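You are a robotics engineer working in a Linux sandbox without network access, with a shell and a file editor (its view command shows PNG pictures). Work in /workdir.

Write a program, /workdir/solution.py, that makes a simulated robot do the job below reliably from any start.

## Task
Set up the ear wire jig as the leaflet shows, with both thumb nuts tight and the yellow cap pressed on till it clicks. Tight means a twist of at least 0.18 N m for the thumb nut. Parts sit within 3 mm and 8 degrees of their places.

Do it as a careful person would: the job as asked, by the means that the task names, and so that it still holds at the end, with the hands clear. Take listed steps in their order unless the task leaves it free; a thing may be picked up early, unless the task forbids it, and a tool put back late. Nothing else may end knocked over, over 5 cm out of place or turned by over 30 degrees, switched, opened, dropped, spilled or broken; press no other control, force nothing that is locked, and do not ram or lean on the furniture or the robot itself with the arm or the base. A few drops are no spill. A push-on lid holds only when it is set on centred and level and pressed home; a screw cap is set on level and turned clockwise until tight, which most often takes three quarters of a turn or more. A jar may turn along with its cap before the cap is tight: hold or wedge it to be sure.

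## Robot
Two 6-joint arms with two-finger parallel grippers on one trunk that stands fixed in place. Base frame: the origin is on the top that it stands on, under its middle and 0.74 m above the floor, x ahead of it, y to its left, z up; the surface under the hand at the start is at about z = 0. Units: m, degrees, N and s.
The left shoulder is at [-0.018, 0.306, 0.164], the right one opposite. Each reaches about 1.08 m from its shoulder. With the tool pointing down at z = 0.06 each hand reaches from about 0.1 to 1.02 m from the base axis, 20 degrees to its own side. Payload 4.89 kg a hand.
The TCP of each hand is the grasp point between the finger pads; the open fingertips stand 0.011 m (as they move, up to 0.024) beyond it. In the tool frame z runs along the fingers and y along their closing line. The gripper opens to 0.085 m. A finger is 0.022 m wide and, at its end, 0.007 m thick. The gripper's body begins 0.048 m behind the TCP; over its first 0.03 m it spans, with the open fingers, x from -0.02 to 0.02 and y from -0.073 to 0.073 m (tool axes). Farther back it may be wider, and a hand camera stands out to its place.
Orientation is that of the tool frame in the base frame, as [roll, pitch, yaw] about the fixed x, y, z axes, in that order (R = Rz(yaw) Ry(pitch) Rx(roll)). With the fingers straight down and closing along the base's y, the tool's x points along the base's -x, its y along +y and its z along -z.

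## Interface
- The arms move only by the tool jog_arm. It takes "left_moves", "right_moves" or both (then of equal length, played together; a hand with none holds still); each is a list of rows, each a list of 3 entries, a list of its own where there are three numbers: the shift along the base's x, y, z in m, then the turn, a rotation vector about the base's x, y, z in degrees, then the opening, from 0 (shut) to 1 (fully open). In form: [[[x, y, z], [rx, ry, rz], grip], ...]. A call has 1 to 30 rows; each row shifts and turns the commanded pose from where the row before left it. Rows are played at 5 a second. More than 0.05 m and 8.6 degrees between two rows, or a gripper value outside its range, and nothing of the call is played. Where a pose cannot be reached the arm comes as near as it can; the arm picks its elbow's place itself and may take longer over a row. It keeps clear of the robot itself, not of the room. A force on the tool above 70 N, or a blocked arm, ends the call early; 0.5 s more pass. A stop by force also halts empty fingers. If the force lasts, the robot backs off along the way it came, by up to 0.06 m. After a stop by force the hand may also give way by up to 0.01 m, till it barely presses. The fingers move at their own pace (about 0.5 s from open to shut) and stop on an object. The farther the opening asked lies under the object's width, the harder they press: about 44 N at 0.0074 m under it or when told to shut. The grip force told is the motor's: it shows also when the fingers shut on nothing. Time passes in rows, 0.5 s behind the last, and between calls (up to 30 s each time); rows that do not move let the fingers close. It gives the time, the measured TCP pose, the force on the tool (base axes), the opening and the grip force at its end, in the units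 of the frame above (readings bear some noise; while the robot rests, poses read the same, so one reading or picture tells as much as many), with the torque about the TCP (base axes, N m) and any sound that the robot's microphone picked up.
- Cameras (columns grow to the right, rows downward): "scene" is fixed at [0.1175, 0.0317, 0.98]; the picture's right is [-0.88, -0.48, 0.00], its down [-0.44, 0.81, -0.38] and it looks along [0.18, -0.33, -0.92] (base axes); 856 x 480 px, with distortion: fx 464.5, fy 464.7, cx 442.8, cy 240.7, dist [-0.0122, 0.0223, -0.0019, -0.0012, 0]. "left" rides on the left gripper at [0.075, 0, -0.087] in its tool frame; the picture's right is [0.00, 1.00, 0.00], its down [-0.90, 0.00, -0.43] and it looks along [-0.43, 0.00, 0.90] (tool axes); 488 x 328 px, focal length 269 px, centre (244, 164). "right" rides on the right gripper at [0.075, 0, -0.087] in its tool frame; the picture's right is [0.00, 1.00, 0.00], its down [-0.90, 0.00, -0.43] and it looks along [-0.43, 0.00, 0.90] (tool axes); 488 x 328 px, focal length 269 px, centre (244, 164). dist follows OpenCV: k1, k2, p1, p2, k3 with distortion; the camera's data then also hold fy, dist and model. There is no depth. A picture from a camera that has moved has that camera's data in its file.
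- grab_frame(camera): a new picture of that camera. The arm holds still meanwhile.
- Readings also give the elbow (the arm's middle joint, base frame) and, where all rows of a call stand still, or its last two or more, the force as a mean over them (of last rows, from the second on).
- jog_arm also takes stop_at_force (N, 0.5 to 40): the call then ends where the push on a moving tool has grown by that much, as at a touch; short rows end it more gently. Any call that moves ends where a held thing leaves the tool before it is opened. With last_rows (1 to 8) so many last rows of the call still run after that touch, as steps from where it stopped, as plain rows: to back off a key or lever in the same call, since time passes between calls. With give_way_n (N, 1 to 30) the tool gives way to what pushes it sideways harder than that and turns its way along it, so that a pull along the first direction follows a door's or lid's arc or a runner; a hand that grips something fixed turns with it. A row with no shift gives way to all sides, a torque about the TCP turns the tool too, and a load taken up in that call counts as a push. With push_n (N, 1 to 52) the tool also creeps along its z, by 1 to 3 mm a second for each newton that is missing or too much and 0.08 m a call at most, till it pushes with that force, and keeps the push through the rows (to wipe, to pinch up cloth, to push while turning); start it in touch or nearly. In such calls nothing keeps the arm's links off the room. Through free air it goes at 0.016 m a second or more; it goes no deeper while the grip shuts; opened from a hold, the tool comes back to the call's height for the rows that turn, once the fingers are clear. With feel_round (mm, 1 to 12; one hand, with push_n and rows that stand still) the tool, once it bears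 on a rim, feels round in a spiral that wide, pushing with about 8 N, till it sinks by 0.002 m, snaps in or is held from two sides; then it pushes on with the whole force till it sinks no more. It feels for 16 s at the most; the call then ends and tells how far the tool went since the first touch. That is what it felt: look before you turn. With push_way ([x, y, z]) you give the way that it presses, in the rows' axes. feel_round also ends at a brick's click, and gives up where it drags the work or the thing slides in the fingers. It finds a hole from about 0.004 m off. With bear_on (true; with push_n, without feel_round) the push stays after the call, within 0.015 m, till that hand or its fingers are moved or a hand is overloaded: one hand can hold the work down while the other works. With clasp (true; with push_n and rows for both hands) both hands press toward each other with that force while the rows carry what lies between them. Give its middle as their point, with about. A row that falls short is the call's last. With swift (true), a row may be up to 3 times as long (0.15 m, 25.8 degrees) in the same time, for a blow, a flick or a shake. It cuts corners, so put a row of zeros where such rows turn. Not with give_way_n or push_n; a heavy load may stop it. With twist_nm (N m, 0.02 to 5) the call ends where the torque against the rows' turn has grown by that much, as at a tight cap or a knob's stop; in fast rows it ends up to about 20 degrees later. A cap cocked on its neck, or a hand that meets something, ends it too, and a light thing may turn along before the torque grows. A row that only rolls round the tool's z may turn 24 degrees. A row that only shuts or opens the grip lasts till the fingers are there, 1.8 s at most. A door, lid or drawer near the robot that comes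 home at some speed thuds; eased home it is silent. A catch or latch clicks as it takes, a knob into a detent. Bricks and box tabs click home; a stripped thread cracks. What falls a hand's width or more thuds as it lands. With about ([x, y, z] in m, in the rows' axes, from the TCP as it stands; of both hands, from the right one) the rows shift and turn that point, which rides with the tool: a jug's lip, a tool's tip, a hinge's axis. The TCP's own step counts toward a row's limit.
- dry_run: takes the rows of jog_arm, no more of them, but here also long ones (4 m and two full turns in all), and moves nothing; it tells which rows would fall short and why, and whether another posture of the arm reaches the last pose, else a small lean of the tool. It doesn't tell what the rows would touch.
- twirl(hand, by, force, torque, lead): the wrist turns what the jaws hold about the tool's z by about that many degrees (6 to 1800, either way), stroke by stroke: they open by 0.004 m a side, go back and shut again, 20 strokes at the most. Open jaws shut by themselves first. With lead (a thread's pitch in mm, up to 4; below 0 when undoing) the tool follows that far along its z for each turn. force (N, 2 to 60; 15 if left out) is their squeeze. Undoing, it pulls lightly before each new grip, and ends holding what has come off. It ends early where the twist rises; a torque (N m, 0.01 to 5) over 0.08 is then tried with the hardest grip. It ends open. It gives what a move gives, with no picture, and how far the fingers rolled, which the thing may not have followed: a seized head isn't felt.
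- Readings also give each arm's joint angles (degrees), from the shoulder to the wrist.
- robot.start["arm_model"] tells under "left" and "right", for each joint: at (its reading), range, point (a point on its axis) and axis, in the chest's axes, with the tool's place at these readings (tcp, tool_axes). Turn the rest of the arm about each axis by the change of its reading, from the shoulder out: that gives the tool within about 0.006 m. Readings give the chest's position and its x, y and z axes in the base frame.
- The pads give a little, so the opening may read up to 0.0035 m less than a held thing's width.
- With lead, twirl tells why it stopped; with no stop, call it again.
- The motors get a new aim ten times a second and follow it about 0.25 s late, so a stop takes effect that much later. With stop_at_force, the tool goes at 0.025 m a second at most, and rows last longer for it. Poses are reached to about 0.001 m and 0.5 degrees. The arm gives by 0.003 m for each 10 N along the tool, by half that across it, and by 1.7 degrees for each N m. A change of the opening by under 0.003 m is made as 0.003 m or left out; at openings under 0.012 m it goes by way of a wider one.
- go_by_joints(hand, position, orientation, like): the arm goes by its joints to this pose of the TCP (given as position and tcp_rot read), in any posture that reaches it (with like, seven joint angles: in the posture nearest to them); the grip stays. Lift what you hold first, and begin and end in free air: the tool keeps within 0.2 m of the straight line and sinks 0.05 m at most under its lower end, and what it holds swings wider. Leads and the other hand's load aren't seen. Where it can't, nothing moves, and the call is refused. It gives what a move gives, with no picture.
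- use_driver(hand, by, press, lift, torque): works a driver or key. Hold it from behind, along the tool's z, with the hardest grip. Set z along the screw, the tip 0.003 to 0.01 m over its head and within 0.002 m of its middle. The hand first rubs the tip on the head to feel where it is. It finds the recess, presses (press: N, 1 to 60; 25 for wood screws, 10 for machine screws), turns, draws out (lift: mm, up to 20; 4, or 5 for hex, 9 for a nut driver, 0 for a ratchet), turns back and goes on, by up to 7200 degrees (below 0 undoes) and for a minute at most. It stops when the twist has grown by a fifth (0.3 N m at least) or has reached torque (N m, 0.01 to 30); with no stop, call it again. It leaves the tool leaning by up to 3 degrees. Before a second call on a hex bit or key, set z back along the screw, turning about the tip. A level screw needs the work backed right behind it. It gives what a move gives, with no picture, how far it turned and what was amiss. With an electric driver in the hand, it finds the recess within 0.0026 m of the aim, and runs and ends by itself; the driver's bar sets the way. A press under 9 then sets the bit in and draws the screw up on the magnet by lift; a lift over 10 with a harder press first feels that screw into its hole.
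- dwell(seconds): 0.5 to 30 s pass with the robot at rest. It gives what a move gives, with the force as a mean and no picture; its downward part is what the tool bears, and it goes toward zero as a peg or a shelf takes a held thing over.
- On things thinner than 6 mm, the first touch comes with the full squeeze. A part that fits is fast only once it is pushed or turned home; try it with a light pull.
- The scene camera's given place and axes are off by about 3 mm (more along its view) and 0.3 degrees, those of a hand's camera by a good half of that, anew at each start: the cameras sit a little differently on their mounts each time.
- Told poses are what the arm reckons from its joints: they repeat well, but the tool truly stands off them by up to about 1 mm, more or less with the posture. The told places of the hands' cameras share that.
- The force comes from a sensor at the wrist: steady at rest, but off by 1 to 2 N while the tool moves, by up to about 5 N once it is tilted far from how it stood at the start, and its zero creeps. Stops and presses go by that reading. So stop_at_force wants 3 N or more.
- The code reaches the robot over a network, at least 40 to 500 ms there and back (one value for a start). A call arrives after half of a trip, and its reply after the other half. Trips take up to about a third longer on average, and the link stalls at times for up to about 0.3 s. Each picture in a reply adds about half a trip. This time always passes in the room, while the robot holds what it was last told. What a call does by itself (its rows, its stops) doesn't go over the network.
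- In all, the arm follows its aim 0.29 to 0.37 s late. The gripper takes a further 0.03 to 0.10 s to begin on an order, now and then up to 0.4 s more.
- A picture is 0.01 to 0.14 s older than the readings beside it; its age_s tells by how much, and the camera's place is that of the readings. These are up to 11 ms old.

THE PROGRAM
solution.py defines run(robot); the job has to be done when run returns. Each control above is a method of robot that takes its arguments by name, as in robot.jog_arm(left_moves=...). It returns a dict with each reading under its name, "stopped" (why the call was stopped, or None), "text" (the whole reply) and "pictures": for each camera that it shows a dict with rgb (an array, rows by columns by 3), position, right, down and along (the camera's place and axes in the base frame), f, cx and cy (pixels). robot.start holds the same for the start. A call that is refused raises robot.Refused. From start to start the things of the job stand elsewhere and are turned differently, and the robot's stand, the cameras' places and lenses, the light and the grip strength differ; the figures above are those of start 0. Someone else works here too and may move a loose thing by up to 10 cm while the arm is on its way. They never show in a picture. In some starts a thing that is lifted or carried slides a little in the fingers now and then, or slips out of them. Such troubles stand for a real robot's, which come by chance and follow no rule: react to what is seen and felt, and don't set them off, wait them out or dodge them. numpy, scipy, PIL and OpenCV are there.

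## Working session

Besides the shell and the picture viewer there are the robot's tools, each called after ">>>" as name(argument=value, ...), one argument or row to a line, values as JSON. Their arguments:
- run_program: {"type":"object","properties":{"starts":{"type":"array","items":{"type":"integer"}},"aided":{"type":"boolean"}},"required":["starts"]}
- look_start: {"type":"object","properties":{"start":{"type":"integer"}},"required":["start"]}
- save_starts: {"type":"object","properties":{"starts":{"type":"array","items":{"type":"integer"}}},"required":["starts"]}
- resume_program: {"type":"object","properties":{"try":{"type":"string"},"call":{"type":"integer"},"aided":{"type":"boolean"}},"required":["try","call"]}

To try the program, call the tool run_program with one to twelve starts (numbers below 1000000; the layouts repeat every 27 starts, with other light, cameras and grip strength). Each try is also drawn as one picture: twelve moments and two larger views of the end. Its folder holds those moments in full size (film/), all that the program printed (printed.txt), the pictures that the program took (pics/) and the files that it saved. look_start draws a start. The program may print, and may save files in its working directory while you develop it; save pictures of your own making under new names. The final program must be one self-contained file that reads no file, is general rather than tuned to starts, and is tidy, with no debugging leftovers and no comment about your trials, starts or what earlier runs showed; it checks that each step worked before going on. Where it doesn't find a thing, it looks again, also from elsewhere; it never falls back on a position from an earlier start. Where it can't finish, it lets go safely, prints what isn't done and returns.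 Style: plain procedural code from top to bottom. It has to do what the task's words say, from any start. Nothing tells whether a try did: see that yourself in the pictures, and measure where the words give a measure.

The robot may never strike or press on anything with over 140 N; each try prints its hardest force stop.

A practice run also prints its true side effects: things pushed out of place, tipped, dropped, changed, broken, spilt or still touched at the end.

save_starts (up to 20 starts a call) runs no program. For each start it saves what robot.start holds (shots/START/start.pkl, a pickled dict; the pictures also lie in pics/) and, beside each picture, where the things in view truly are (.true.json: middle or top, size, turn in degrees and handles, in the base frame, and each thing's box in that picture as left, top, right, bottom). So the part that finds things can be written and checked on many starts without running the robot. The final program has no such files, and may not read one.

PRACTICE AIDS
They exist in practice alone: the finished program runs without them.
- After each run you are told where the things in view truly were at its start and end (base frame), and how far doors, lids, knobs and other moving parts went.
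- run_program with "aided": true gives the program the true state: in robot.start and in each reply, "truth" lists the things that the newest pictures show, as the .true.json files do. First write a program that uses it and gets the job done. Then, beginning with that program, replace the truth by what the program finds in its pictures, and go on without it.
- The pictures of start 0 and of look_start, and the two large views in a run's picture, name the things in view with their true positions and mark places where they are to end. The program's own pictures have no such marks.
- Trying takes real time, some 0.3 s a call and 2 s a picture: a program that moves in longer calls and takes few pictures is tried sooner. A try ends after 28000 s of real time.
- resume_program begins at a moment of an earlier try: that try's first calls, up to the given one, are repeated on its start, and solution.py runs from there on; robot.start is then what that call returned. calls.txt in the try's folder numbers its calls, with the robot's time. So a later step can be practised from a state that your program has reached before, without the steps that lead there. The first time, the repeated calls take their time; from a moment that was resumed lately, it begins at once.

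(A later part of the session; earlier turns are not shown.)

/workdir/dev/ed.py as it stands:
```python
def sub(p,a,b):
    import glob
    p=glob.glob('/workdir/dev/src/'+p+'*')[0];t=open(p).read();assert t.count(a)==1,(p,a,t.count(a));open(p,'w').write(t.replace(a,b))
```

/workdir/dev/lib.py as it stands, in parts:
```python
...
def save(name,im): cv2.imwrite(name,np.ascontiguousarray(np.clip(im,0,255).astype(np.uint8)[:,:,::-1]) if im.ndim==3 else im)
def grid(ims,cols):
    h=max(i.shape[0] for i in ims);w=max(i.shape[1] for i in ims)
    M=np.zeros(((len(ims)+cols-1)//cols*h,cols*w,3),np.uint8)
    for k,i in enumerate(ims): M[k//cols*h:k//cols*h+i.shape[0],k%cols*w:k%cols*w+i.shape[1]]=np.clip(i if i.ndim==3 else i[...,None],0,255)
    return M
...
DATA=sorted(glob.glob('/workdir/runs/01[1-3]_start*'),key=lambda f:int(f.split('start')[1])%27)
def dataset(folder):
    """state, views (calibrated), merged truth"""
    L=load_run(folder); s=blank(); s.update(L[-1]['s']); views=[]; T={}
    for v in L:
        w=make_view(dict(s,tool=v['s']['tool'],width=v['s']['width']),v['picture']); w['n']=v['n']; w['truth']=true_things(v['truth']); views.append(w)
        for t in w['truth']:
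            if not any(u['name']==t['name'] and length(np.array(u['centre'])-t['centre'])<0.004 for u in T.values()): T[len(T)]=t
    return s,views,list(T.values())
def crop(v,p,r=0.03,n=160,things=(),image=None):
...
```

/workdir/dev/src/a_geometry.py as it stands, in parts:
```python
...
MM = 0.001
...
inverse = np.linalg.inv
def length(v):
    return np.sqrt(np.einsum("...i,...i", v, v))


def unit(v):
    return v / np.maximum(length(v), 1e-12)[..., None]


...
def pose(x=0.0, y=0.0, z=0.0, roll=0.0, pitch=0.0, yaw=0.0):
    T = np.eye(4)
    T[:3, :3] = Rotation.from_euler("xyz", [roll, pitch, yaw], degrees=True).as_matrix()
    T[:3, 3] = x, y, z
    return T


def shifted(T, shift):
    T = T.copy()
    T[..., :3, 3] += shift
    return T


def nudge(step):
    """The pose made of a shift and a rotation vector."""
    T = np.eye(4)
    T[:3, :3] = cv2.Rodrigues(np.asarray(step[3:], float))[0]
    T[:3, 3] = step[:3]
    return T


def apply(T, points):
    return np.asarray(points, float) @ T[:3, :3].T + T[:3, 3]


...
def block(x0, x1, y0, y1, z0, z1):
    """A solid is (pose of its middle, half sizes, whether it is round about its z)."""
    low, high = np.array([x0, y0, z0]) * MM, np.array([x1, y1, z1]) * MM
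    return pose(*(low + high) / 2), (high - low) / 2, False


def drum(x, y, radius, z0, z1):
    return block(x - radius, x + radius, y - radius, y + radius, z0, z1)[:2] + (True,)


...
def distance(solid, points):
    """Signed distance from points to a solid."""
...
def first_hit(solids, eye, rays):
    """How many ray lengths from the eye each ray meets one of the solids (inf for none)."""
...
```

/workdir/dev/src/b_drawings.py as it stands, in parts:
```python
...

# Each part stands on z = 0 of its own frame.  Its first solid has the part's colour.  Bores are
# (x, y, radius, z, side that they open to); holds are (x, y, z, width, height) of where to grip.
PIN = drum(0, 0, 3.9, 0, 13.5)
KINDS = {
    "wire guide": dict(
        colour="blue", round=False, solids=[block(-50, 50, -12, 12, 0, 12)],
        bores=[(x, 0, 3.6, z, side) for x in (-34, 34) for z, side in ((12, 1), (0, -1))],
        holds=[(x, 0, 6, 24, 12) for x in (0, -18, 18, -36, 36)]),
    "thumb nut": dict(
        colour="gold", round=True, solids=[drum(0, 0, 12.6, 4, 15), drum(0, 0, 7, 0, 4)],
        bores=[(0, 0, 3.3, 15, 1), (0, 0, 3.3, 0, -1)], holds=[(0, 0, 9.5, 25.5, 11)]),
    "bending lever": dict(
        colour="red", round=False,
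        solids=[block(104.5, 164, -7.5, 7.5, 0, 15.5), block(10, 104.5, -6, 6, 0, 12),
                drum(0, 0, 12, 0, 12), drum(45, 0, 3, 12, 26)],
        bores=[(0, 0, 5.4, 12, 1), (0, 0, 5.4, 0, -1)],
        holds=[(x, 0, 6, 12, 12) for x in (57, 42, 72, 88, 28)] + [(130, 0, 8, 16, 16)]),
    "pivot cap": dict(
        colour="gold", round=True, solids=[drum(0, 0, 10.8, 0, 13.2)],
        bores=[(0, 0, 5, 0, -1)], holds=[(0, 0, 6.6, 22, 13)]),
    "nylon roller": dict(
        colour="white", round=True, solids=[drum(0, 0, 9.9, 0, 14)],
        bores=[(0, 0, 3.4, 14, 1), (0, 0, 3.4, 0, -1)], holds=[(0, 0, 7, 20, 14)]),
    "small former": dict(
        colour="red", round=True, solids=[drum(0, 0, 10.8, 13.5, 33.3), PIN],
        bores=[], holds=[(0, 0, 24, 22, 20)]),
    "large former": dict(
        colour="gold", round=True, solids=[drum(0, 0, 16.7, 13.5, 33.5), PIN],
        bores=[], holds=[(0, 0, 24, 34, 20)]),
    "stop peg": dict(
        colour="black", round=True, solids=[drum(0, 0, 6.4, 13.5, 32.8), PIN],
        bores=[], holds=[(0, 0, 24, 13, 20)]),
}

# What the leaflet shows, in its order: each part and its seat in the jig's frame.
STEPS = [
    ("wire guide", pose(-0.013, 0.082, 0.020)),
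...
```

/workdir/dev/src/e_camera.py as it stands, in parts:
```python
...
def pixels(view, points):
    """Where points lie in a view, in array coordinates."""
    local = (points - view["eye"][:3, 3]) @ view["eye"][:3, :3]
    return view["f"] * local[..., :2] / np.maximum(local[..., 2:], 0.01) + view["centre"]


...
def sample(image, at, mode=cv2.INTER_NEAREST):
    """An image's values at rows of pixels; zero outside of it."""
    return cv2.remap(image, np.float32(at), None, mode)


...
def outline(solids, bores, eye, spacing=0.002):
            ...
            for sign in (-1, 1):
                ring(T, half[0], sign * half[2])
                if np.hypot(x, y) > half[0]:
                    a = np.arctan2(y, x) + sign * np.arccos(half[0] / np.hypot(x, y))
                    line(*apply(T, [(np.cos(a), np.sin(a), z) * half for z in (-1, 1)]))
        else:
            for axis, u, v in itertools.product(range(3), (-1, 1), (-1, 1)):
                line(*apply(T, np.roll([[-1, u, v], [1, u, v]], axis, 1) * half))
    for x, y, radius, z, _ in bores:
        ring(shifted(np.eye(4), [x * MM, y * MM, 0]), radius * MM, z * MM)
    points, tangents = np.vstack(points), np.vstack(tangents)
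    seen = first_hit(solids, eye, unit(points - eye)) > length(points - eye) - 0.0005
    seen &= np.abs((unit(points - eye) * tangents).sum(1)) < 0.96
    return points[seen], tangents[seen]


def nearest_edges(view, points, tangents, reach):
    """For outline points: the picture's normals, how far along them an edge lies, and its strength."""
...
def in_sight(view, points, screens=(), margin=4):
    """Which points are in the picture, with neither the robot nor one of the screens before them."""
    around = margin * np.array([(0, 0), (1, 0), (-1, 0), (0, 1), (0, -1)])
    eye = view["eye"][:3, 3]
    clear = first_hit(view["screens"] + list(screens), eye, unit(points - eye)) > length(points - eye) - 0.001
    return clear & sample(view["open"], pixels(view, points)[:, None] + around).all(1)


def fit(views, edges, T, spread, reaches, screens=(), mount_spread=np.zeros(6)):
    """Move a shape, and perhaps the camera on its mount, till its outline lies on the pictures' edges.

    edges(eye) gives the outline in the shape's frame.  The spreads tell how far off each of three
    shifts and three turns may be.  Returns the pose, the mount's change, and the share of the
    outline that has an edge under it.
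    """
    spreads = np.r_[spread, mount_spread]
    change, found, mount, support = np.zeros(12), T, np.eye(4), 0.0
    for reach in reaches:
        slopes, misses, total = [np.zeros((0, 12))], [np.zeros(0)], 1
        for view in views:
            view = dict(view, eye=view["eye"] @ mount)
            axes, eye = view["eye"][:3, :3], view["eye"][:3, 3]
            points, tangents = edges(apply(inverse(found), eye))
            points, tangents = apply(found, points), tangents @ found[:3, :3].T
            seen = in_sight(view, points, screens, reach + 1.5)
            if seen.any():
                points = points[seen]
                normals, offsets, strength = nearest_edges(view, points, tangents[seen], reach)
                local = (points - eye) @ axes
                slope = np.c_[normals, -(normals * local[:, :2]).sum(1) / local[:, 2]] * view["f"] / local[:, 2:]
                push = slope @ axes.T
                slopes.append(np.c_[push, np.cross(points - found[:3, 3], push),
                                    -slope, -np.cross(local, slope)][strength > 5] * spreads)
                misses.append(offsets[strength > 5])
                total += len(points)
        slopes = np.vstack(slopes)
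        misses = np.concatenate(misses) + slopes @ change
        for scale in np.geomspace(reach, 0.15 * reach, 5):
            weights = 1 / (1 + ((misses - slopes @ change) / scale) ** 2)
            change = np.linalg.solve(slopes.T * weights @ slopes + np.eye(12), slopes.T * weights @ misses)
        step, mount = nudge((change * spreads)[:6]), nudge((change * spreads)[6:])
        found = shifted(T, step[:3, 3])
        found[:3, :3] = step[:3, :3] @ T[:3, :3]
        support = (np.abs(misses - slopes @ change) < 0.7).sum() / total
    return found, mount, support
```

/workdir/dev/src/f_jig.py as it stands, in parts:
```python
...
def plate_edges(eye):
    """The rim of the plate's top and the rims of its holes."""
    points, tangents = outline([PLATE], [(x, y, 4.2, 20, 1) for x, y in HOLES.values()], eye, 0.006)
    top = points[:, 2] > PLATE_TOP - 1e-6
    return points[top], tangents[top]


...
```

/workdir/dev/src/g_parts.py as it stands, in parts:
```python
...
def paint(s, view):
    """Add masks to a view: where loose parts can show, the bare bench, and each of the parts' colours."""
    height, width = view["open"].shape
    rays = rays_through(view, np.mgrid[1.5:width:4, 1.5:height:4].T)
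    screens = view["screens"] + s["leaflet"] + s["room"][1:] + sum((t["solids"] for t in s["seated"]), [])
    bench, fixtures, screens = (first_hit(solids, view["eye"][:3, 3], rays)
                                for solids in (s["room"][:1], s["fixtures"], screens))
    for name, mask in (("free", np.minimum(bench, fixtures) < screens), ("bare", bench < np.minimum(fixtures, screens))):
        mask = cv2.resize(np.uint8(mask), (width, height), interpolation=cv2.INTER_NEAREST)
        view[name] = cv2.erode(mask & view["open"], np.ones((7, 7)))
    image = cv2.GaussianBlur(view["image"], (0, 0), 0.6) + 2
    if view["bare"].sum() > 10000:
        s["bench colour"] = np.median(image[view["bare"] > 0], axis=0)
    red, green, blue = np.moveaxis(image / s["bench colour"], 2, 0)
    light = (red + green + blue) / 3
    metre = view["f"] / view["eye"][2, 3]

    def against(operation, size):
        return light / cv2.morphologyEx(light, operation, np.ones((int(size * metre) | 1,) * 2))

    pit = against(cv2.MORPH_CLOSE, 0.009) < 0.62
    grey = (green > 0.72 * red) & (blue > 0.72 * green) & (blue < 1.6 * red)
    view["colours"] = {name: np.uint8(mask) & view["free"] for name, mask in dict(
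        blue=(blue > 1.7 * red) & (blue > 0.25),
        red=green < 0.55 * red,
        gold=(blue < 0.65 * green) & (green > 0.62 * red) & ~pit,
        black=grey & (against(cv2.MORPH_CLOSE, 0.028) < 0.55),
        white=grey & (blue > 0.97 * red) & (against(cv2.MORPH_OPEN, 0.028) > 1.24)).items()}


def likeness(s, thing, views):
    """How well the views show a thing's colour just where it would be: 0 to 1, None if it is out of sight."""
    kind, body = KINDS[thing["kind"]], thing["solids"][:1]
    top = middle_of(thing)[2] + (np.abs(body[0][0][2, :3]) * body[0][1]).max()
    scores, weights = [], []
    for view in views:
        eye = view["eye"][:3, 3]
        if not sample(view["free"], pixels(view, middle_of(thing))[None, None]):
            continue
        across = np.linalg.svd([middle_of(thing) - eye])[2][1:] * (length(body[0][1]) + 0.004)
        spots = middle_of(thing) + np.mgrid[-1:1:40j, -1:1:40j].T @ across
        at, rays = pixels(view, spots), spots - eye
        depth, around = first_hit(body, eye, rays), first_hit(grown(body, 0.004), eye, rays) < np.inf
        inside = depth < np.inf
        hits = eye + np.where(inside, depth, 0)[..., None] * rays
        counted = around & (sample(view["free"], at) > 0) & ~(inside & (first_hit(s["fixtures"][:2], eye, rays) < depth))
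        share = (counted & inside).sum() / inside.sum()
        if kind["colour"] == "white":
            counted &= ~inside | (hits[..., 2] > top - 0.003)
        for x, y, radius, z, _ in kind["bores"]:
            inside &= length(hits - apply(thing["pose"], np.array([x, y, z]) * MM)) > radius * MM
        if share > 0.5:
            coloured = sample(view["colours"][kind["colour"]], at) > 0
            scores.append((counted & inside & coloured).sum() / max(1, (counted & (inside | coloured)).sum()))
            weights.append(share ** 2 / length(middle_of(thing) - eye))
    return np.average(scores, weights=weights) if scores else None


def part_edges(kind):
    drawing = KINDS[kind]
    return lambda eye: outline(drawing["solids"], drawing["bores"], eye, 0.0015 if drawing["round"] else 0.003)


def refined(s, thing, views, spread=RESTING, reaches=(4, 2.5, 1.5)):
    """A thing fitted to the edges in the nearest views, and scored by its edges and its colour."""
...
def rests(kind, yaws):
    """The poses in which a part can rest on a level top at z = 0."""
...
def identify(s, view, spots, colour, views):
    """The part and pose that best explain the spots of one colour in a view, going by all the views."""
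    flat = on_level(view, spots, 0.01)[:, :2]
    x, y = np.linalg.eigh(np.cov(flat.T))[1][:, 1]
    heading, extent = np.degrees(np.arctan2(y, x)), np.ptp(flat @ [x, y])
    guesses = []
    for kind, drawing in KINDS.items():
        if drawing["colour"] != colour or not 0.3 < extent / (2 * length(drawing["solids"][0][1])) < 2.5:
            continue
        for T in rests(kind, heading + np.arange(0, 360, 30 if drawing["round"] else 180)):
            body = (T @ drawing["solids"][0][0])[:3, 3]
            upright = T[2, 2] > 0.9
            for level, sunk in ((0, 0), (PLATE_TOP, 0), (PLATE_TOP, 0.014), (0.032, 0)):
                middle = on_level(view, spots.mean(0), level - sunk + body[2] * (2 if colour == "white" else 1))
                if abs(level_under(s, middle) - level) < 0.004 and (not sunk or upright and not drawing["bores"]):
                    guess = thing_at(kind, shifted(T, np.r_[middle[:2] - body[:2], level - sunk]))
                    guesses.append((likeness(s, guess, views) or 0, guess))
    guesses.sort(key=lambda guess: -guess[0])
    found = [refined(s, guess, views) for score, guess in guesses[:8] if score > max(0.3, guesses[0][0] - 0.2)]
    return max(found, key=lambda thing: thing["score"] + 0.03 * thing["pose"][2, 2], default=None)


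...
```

View /workdir/dev/m1.png

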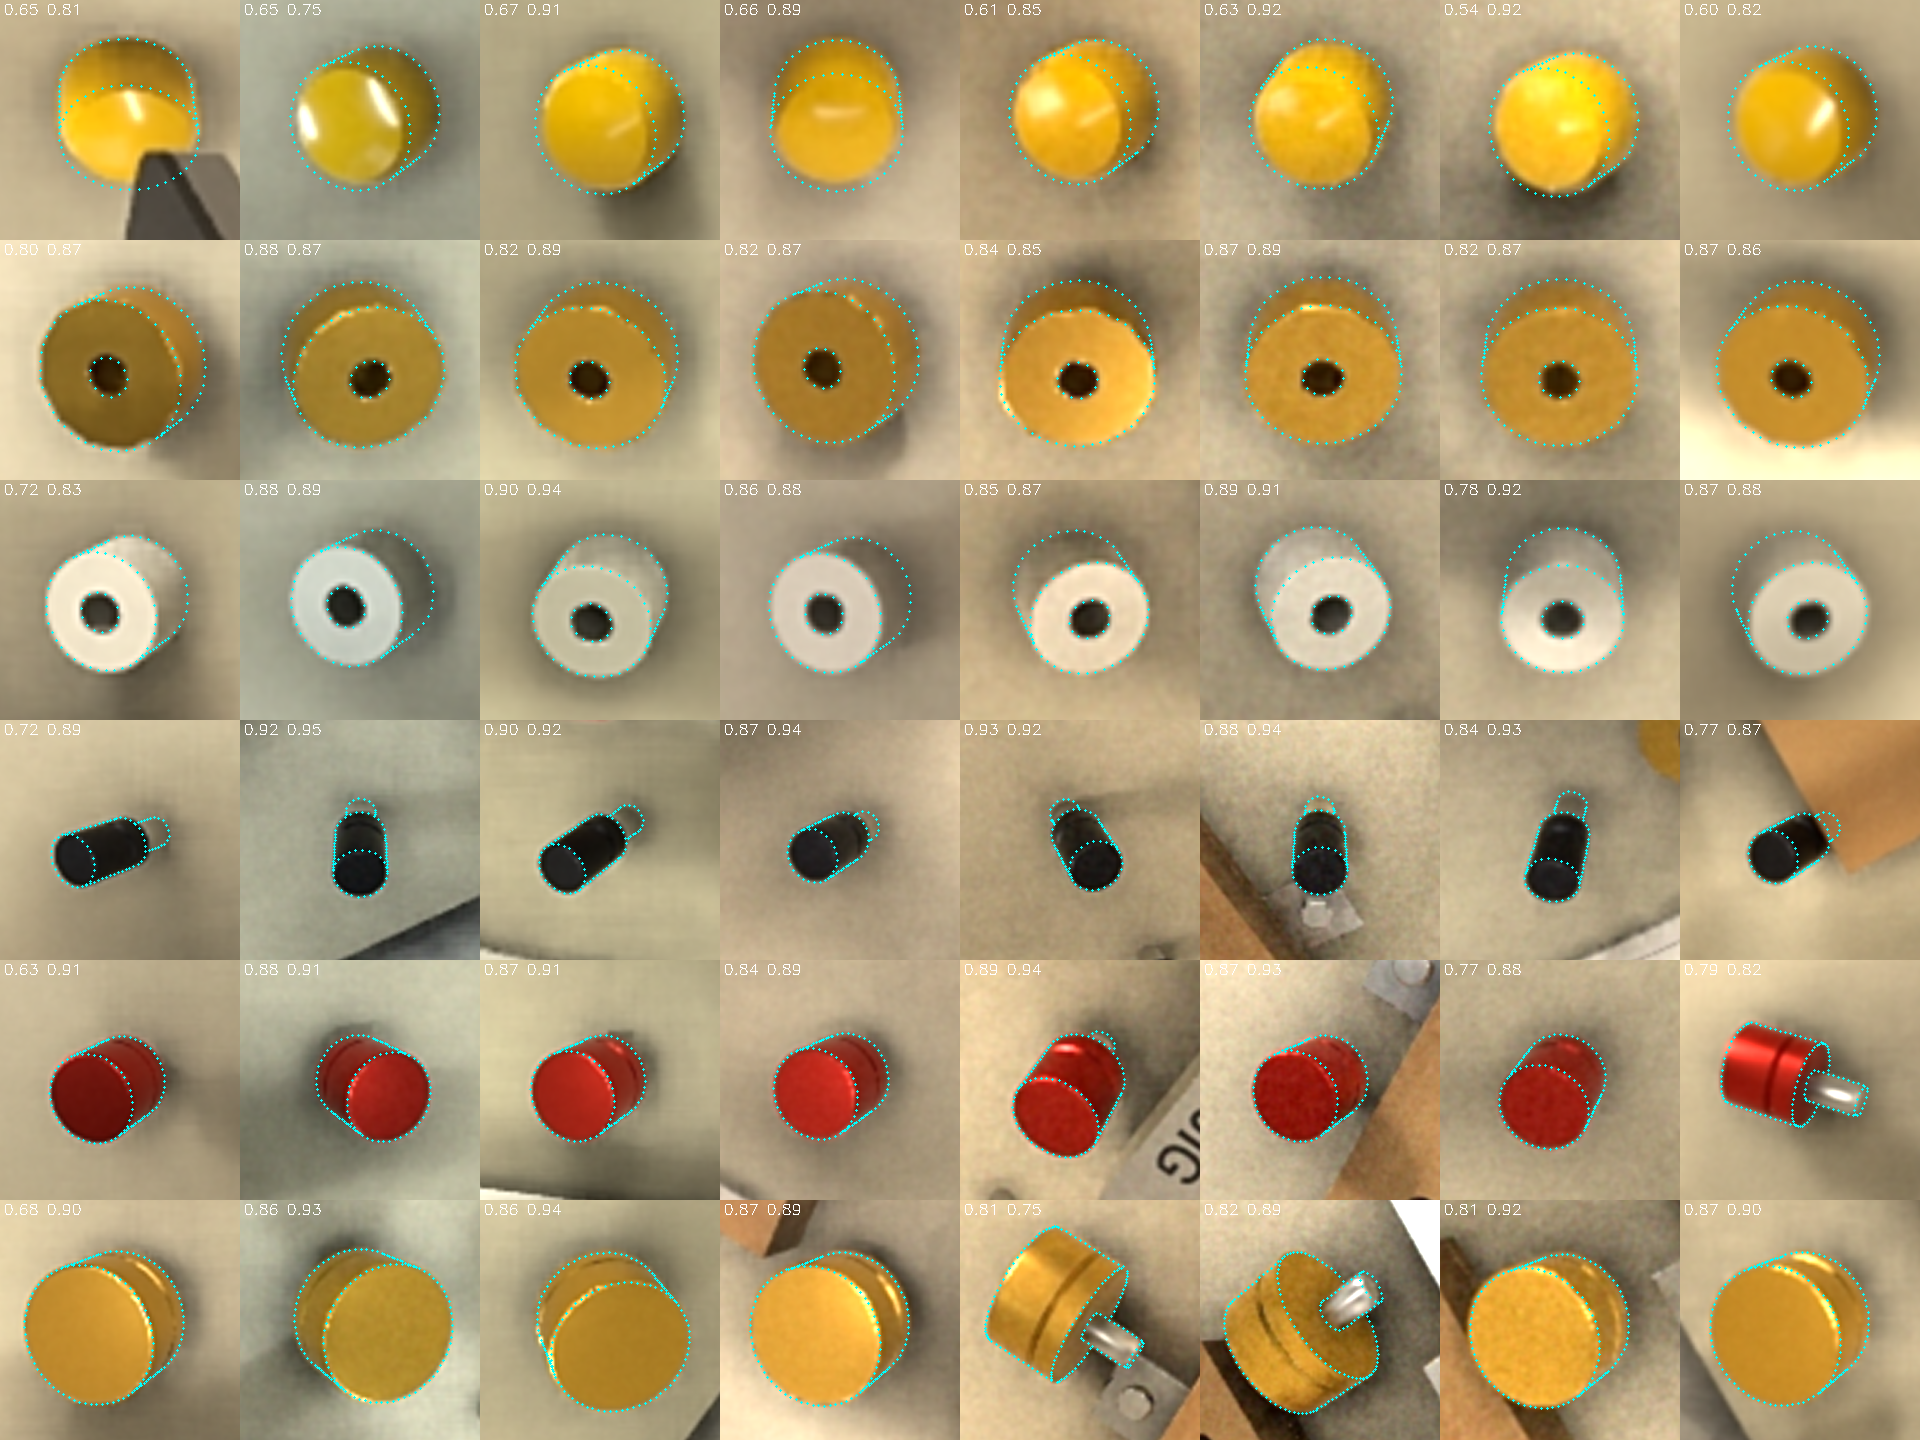

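```bash
cd /workdir && python - <<'E'
exec(open('/workdir/dev/ed.py').read())
sub('b_','solids=[drum(0, 0, 10.8, 0, 13.2)]','solids=[drum(0, 0, 10.8, 0, 11.5), drum(0, 0, 9.3, 11.5, 14.5)]')
sub('e_','''    seen = first_hit(solids, eye, unit(points - eye)) > length(points - eye) - 0.0005
    seen &= np.abs((unit(points - eye) * tangents).sum(1)) < 0.96
    return points[seen], tangents[seen]
''','''    rays = unit(points - eye)
    aside = 0.003 * unit(np.cross(rays, tangents))
    depths = first_hit(solids, eye, np.array([rays, rays + aside, rays - aside]))
    joint = sum(distance(solid, points) < 0.002 for solid in solids) > 1
    seen = (depths[0] > length(points - eye) - 0.0005) & (np.abs((rays * tangents).sum(1)) < 0.96)
    seen &= ~joint | np.isinf(depths[1:]).any(0)
    return points[seen], tangents[seen]
''')
p='/workdir/dev/src/e_camera.py';t=open(p).read()
a=t.index('    spreads = np.r_[spread, mount_spread]')
t=t[:a]+'''    spreads = np.r_[spread, mount_spread]
    change, found, mount = np.zeros(12), T, np.eye(4)
    for reach in reaches:
        sightings = [sighting(dict(view, eye=view["eye"] @ mount), edges, found, reach, screens) for view in views]
        if not any(len(misses) for _, misses, _, _ in sightings):
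            return found, mount, 0.0
        slopes = np.vstack([each[0] for each in sightings]) * spreads
        misses = np.concatenate([each[1] for each in sightings]) + slopes @ change
        before, change = change, solve(slopes, misses, change, reach)
        step, mount = nudge((change * spreads)[:6]), nudge((change * spreads)[6:])
        found = shifted(T, step[:3, 3])
        found[:3, :3] = step[:3, :3] @ T[:3, :3]
    on_edge = 0
    for slopes, misses, normals, _ in sightings:
        # Each view may be off by a pixel of its own, as the arm's poses are.
        misses = misses - slopes * spreads @ (change - before)
        shift = solve(normals, misses, np.zeros(2), reaches[-1])
        on_edge += (np.abs(misses - normals @ shift / max(1, length(shift))) < 0.6).sum()
    return found, mount, on_edge / sum(each[3] for each in sightings)


'''
a=t.index('def fit(')
t=t[:a]+'''def sighting(view, edges, T, reach, screens):
    """Compare an outline with a view.

    For the points with an edge nearby: how they move across it as the shape and the camera shift
    and turn, how far off it they are, and their normals.  Last, how many points are in sight.
    """
    axes, eye = view["eye"][:3, :3], view["eye"][:3, 3]
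    points, tangents = edges(apply(inverse(T), eye))
    points, tangents = apply(T, points), tangents @ T[:3, :3].T
    seen = in_sight(view, points, screens, reach + 1.5)
    normals, misses, strength = nearest_edges(view, points, tangents, reach)
    local = (points - eye) @ axes
    slope = np.c_[normals, -(normals * local[:, :2]).sum(1) / local[:, 2]] * view["f"] / local[:, 2:]
    push = slope @ axes.T
    slopes = np.c_[push, np.cross(points - T[:3, 3], push), -slope, -np.cross(local, slope)]
    used = seen & (strength > 4)
    return slopes[used], misses[used], normals[used], seen.sum()


def solve(slopes, misses, guess, reach):
    """Least squares for unknowns of about unit size, with ever less weight on outliers."""
    for scale in np.geomspace(reach, 0.3 * reach, 4):
        weighted = slopes.T / (1 + ((misses - slopes @ guess) / scale) ** 2)
        guess = np.linalg.solve(weighted @ slopes + np.eye(len(guess)), weighted @ misses)
    return guess


'''+t[a:]
open(p,'w').write(t)
sub('g_','''                    guesses.append((likeness(s, guess, views) or 0, guess))
    guesses.sort(key=lambda guess: -guess[0])
    found = [refined(s, guess, views) for score, guess in guesses[:8] if score > max(0.3, guesses[0][0] - 0.2)]
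''','''                    guesses.append(guess)
    for some, least in (([view], 0.4), (views, 0.3)):
        scores = np.array([likeness(s, guess, some) or 0 for guess in guesses])
        guesses = [guesses[i] for i in np.argsort(-scores) if scores[i] > max(least, scores.max() - 0.2)]
    found = [refined(s, guess, views) for guess in guesses[:12]]
''')
E
cat > /tmp/t.py <<'E'
exec(open('/workdir/dev/lib.py').read())
D=[]
for k in (13,17,23,25,1,5,19,3,12):
    s,V,T=dataset(DATA[k]);D.append((s,V,T))
def sup(name):
    r=[]
    for s,V,T in D:
        t=[t for t in T if t['name']==name][0];p=np.array(t['centre'])
        if t['tilt']: continue
        vs=sorted([v for v in V[2:] if in_sight(v,p[None],margin=25)[0]],key=lambda v:length(v['eye'][:3,3]-p))[:3]
        r.append(fit(vs,part_edges(name),pose(*p[:2]),RESTING,(2.5,1.5))[2])
    return np.mean(r)
for name,x,mk in [('pivot cap',[10.8,0.,11.5,9.3,14.5],lambda x:[drum(0,0,x[0],x[1],x[2]),drum(0,0,x[3],x[2],x[4])]),('thumb nut',[12.6,4,15.],lambda x:[drum(0,0,*x),drum(0,0,7,0,4)]),('stop peg',[6.4,13.5,32.8],lambda x:[drum(0,0,*x),PIN]),('small former',[10.8,13.5,33.3],lambda x:[drum(0,0,*x),PIN]),('large former',[16.7,13.5,33.5],lambda x:[drum(0,0,*x),PIN])]:
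    x=np.array(x)
    def f(x): KINDS[name]['solids']=mk(x);return sup(name)
    b=b0=f(x)
    for st in (0.6,0.6,0.3,0.15):
        for i in range(len(x)):
            for sg in (1,-1):
                y=x.copy();y[i]+=sg*st;v=f(y)
                if v>b: b=v;x=y;break
    print(name,round(b0,2),round(b,2),x)
E
OMP_NUM_THREADS=1 python /tmp/t.py
```

```text
pivot cap 0.7 0.81 [10.5   1.05 11.8   9.3  14.2 ]
thumb nut 0.84 0.86 [12.6   4.6  14.85]
stop peg 0.82 0.85 [ 6.25 13.05 32.65]
small former 0.82 0.85 [10.65 13.65 33.  ]
large former 0.84 0.84 [16.85 13.65 33.35]
```

```bash
cd /workdir && python - <<'E'
exec(open('/workdir/dev/ed.py').read())
sub('b_',''' solids=[drum(0, 0, 10.8, 0, 11.5), drum(0, 0, 9.3, 11.5, 14.5)]''','''
        solids=[drum(0, 0, 10.6, 1, 11.8), drum(0, 0, 9.3, 11.8, 14.2), drum(0, 0, 9.7, 0, 1)]''')
sub('b_','12.6, 4, 15), drum(0, 0, 7, 0, 4)','12.6, 4.4, 15), drum(0, 0, 7, 0, 4.4)')
sub('b_','6.4, 13.5, 32.8','6.3, 13.5, 32.8')
E
export OMP_NUM_THREADS=1; (python dev/t_survey.py $(seq 0 13) > /tmp/a.txt & python dev/t_survey.py $(seq 14 26) > /tmp/b.txt; wait); cat /tmp/a.txt /tmp/b.txt | sed -E 's/FALSE [a-z ]+ 0\.5[0-9][^;]*(; |$)//g'
```

```text
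0 13s low 0.70 strangers 5 
1 18s low 0.57 strangers 3 off large former 2.4 tilt 92/90 0.57; FALSE nylon roller 0.65 stop peg; FALSE nylon roller 0.60 stop peg
2 11s low 0.75 strangers 1 off large former 13.4 tilt 90/90 0.75; MISS bending lever [0.136, -0.258, 0.013] t0; 
3 14s low 0.70 strangers 7 
4 13s low 0.77 strangers 2 
5 15s low 0.72 strangers 6 MISS wire guide [0.14, 0.084, 0.006] t0; MISS wire guide [0.126, 0.097, 0.006] t0; FALSE nylon roller 0.61 [  -9. -110.   10.]; 
6 13s low 0.51 strangers 6 off stop peg 1.5 tilt 0/0 0.51; MISS thumb nut [0.194, 0.087, 0.008] t0; 
7 13s low 0.71 strangers 5 
8 13s low 0.66 strangers 3 
9 13s low 0.58 strangers 2 off bending lever 9.2 tilt 91/0 0.58; FALSE nylon roller 0.74 ladybird eye
10 13s low 0.75 strangers 6 
11 13s low 0.71 strangers 3 
12 15s low 0.74 strangers 4 
13 16s low 0.79 strangers 4 
14 13s low 0.57 strangers 5 off large former 5.3 tilt 90/0 0.57; 
15 13s low 0.70 strangers 2 off stop peg 13.3 tilt 90/90 0.70; FALSE nylon roller 0.68 [ 87. 468.  10.]
16 15s low 0.53 strangers 4 off large former 3.4 tilt 91/90 0.53; FALSE nylon roller 0.60 [232. 147.  10.]; 
17 16s low 0.77 strangers 5 off pivot cap 3.2 tilt 0/0 0.86; FALSE stop peg 0.60 ladybird head; 
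18 12s low 0.66 strangers 2 
19 16s low 0.67 strangers 7 MISS thumb nut [0.422, -0.112, 0.008] t0; 
20 17s low 0.69 strangers 6 
21 14s low 0.69 strangers 5 
22 14s low 0.58 strangers 4 off large former 0.4 tilt 0/0 0.58; MISS thumb nut [0.237, -0.287, 0.008] t0; MISS stop peg [0.177, -0.749, 0.007] t90; 
23 17s low 0.78 strangers 4 FALSE nylon roller 0.65 [  -8. -110.   10.]; 
24 13s low 0.78 strangers 4 
25 20s low 0.75 strangers 4 
26 15s low 0.79 strangers 5 MISS thumb nut [0.468, -0.006, 0.008] t0; MISS small former [0.162, -0.3, 0.011] t90; 
```

```bash
cd /workdir && cat >> dev/lib.py <<'E'
def maskim(v):
    im=np.dstack([v['free']*90.]*3).astype(np.float32)
    for c,col in dict(blue=(0,80,255),red=(255,0,0),gold=(255,200,0),black=(160,0,200),white=(255,255,255)).items(): im[v['colours'][c]>0]=col
    return im
E
cat > /tmp/t.py <<'E'
exec(open('/workdir/dev/lib.py').read())
rows=[]
for k,p,r in [(2,[0.136,-0.258,0.013],.1),(9,[0.258,-0.419,0.013],.1),(6,[0.194,0.087,0.008],.04),(14,[0.464,-0.513,0.017],.04),(15,[0.361,-0.576,0.006],.04),(19,[0.422,-0.112,0.008],.04),(22,[0.237,-0.287,0.008],.04),(26,[0.468,-0.006,0.008],.04),(26,[0.162,-0.3,0.011],.04),(2,[0.433,-0.58,0.017],.04),(1,[0.288,-0.473,0.017],.05)]:
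    s,V,T=dataset(DATA[k]);p=np.array(p)
    vs=[v for v in V[2:15] if in_sight(v,p[None],margin=1)[0]][:7];ims=[]
    for v in vs: paint(s,v);ims+=[crop(v,p,r,120),crop(v,p,r,120,image=maskim(v))]
    rows.append(grid(ims+[np.zeros((120,120,3))]*(14-len(ims)),14))
save('dev/m1.png',np.vstack(rows))
E
OMP_NUM_THREADS=1 python /tmp/t.py
```

```text
(no output)
```

View /workdir/dev/m1.png

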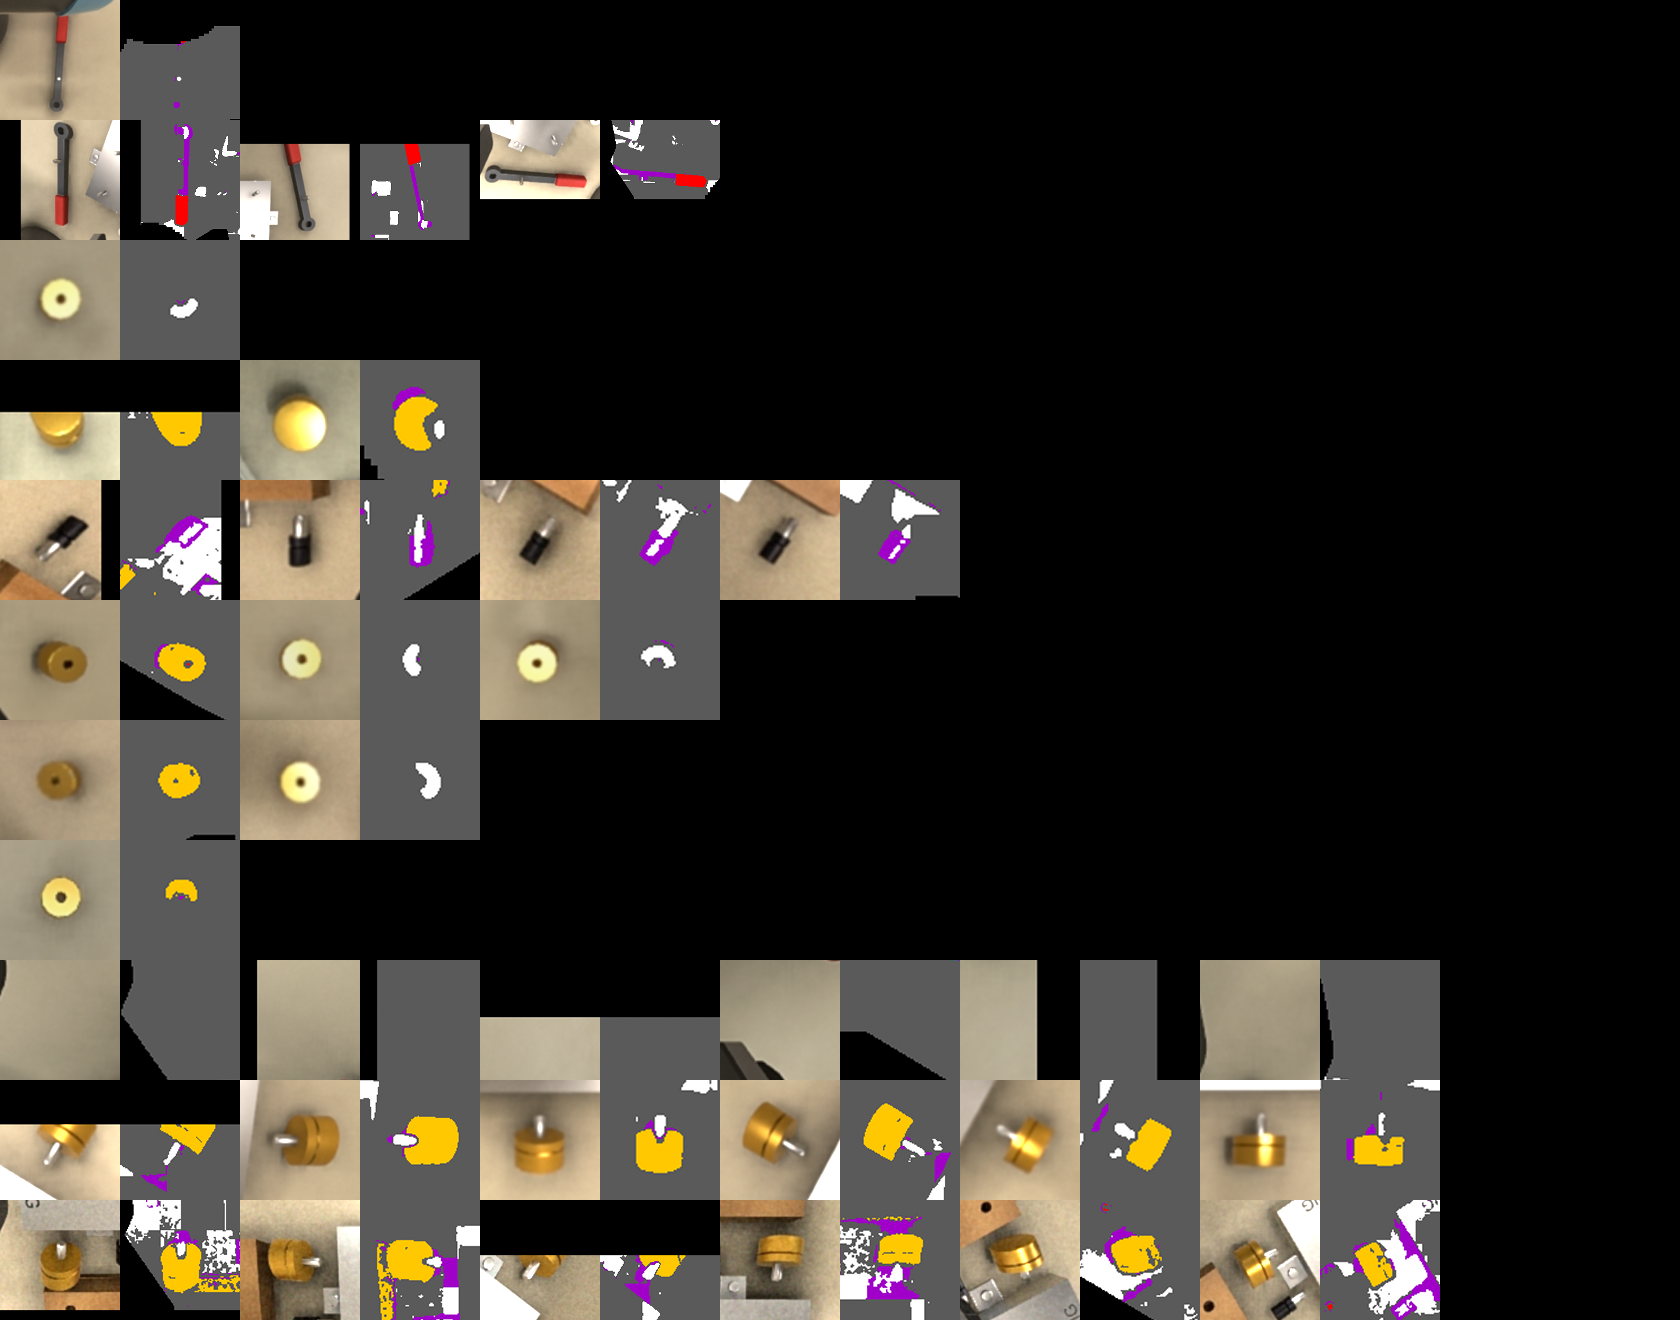

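```bash
cd /workdir && python - <<'E'
exec(open('/workdir/dev/ed.py').read())
sub('g_','gold=(blue < 0.65 * green) &','gold=(blue < np.interp(light, [1.1, 1.6], [0.63, 0.88]) * green) &')
sub('g_','(blue > 0.97 * red) & (against','(blue > 0.97 * red) & (light > 0.5) & (against')
sub('g_','''            weights.append(share''','''            if kind["pinned"] and abs(thing["pose"][2, 2]) < 0.5:
                glint = sample(view["colours"]["white"], pixels(view, apply(thing["pose"], PIN_MIDDLE))[None])
                scores[-1] *= 0.7 + 0.3 * min(1, 2 * glint.mean())
            weights.append(share''')
sub('g_','upright and not drawing["bores"]','upright and drawing["pinned"]')
sub('g_','''        for T in rests(kind, heading + np.arange(0, 360, 30 if drawing["round"] else 180)):''','''        for T in rests(kind, heading + (np.arange(0, 360, 30) if drawing["round"] else np.r_[-5:6:5, 175:186:5])):''')
sub('g_','0.03 * thing["pose"][2, 2]','0.04 * thing["pose"][2, 2]')
p='/workdir/dev/src/b_drawings.py';t=open(p).read()
a=t.index('# Each part stands');b=t.index('# What the leaflet shows')
t=t[:a]+'''# Each part stands on z = 0 of its own frame.  Its first solid has the part's colour.  Bores are
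# (x, y, radius, z of the mouth); holds are (x, z, width, height) of the places to grip it by.
PIN = drum(0, 0, 3.9, 0, 13.5)
PIN_MIDDLE = np.mgrid[-1:2:2, -1:2:2, 3:11:2].reshape(3, -1).T * MM
KINDS = {
    "wire guide": dict(
        colour="blue", round=False, pinned=False, solids=[block(-50, 50, -12, 12, 0, 12)],
        bores=[(x, 0, 3.6, z) for x in (-34, 34) for z in (0, 12)],
        holds=[(x, 6, 24, 12) for x in (0, -18, 18, -36, 36)]),
    "thumb nut": dict(
        colour="gold", round=True, pinned=False, solids=[drum(0, 0, 12.6, 4.4, 15), drum(0, 0, 7, 0, 4.4)],
        bores=[(0, 0, 3.3, 0), (0, 0, 3.3, 15)], holds=[(0, 9.5, 25.5, 11)]),
    "bending lever": dict(
        colour="red", round=False, pinned=False,
        solids=[block(104.5, 164, -7.5, 7.5, 0, 15.5), block(10, 104.5, -6, 6, 0, 12),
                drum(0, 0, 12, 0, 12), drum(45, 0, 3, 12, 26)],
        bores=[(0, 0, 5.4, 0), (0, 0, 5.4, 12)], holds=[(x, 6, 12, 12) for x in (57, 42, 72, 88, 28)]),
    "pivot cap": dict(
        colour="gold", round=True, pinned=False,
        solids=[drum(0, 0, 10.6, 1, 11.8), drum(0, 0, 9.3, 11.8, 14.2), drum(0, 0, 9.7, 0, 1)],
        bores=[(0, 0, 5, 0)], holds=[(0, 6.5, 22, 12)]),
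    "nylon roller": dict(
        colour="white", round=True, pinned=False, solids=[drum(0, 0, 9.9, 0, 14)],
        bores=[(0, 0, 3.4, 0), (0, 0, 3.4, 14)], holds=[(0, 7, 20, 14)]),
    "small former": dict(
        colour="red", round=True, pinned=True, solids=[drum(0, 0, 10.8, 13.5, 33.3), PIN],
        bores=[], holds=[(0, 24, 22, 20)]),
    "large former": dict(
        colour="gold", round=True, pinned=True, solids=[drum(0, 0, 16.7, 13.5, 33.5), PIN],
        bores=[], holds=[(0, 24, 34, 20)]),
    "stop peg": dict(
        colour="black", round=True, pinned=True, solids=[drum(0, 0, 6.3, 13.5, 32.8), PIN],
        bores=[], holds=[(0, 24, 13, 20)]),
}

'''+t[b:]
open(p,'w').write(t)
sub('e_','''for x, y, radius, z, _ in bores:''','for x, y, radius, z in bores:')
sub('g_','''for x, y, radius, z, _ in kind''','for x, y, radius, z in kind')
sub('f_','(x, y, 4.2, 20, 1)','(x, y, 4.2, 20)')
E
export OMP_NUM_THREADS=1; (python dev/t_survey.py $(seq 0 13) > /tmp/a.txt & python dev/t_survey.py $(seq 14 26) > /tmp/b.txt; wait); cat /tmp/a.txt /tmp/b.txt | sed -E 's/FALSE [a-z ]+ 0\.5[0-9][^;]*(; |$)//g' | grep "off\|MISS\|FALSE"
```

```text
1 16s low 0.62 strangers 4 off large former 1.6 tilt 92/90 0.62; FALSE nylon roller 0.67 stop peg; 
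2 12s low 0.63 strangers 3 off large former 13.4 tilt 90/90 0.63; MISS bending lever [0.136, -0.258, 0.013] t0; 
4 13s low 0.59 strangers 2 off wire guide 4.2 tilt 1/0 0.59; 
5 15s low 0.72 strangers 6 MISS wire guide [0.14, 0.084, 0.006] t0; MISS wire guide [0.126, 0.097, 0.006] t0; 
6 14s low 0.51 strangers 6 off stop peg 1.5 tilt 0/0 0.51; MISS thumb nut [0.194, 0.087, 0.008] t0; 
9 12s low 0.70 strangers 2 FALSE nylon roller 0.74 ladybird eye
15 14s low 0.67 strangers 2 FALSE nylon roller 0.68 [ 87. 468.  10.]
16 15s low 0.51 strangers 5 off large former 2.9 tilt 91/90 0.51; FALSE nylon roller 0.60 [232. 147.  10.]; 
17 17s low 0.77 strangers 5 off pivot cap 3.2 tilt 0/0 0.85; 
19 15s low 0.56 strangers 6 off thumb nut 1.2 tilt 0/0 0.56; 
21 16s low 0.63 strangers 5 off stop peg 13.6 tilt 90/81 0.64; off bending lever 7.8 tilt 90/2 0.63; 
22 14s low 0.62 strangers 5 off large former 0.4 tilt 0/0 0.62; MISS thumb nut [0.237, -0.287, 0.008] t0; MISS stop peg [0.177, -0.749, 0.007] t90
23 15s low 0.79 strangers 4 FALSE nylon roller 0.64 [  -8. -110.   10.]; 
26 14s low 0.78 strangers 4 MISS small former [0.162, -0.3, 0.011] t90; 
```

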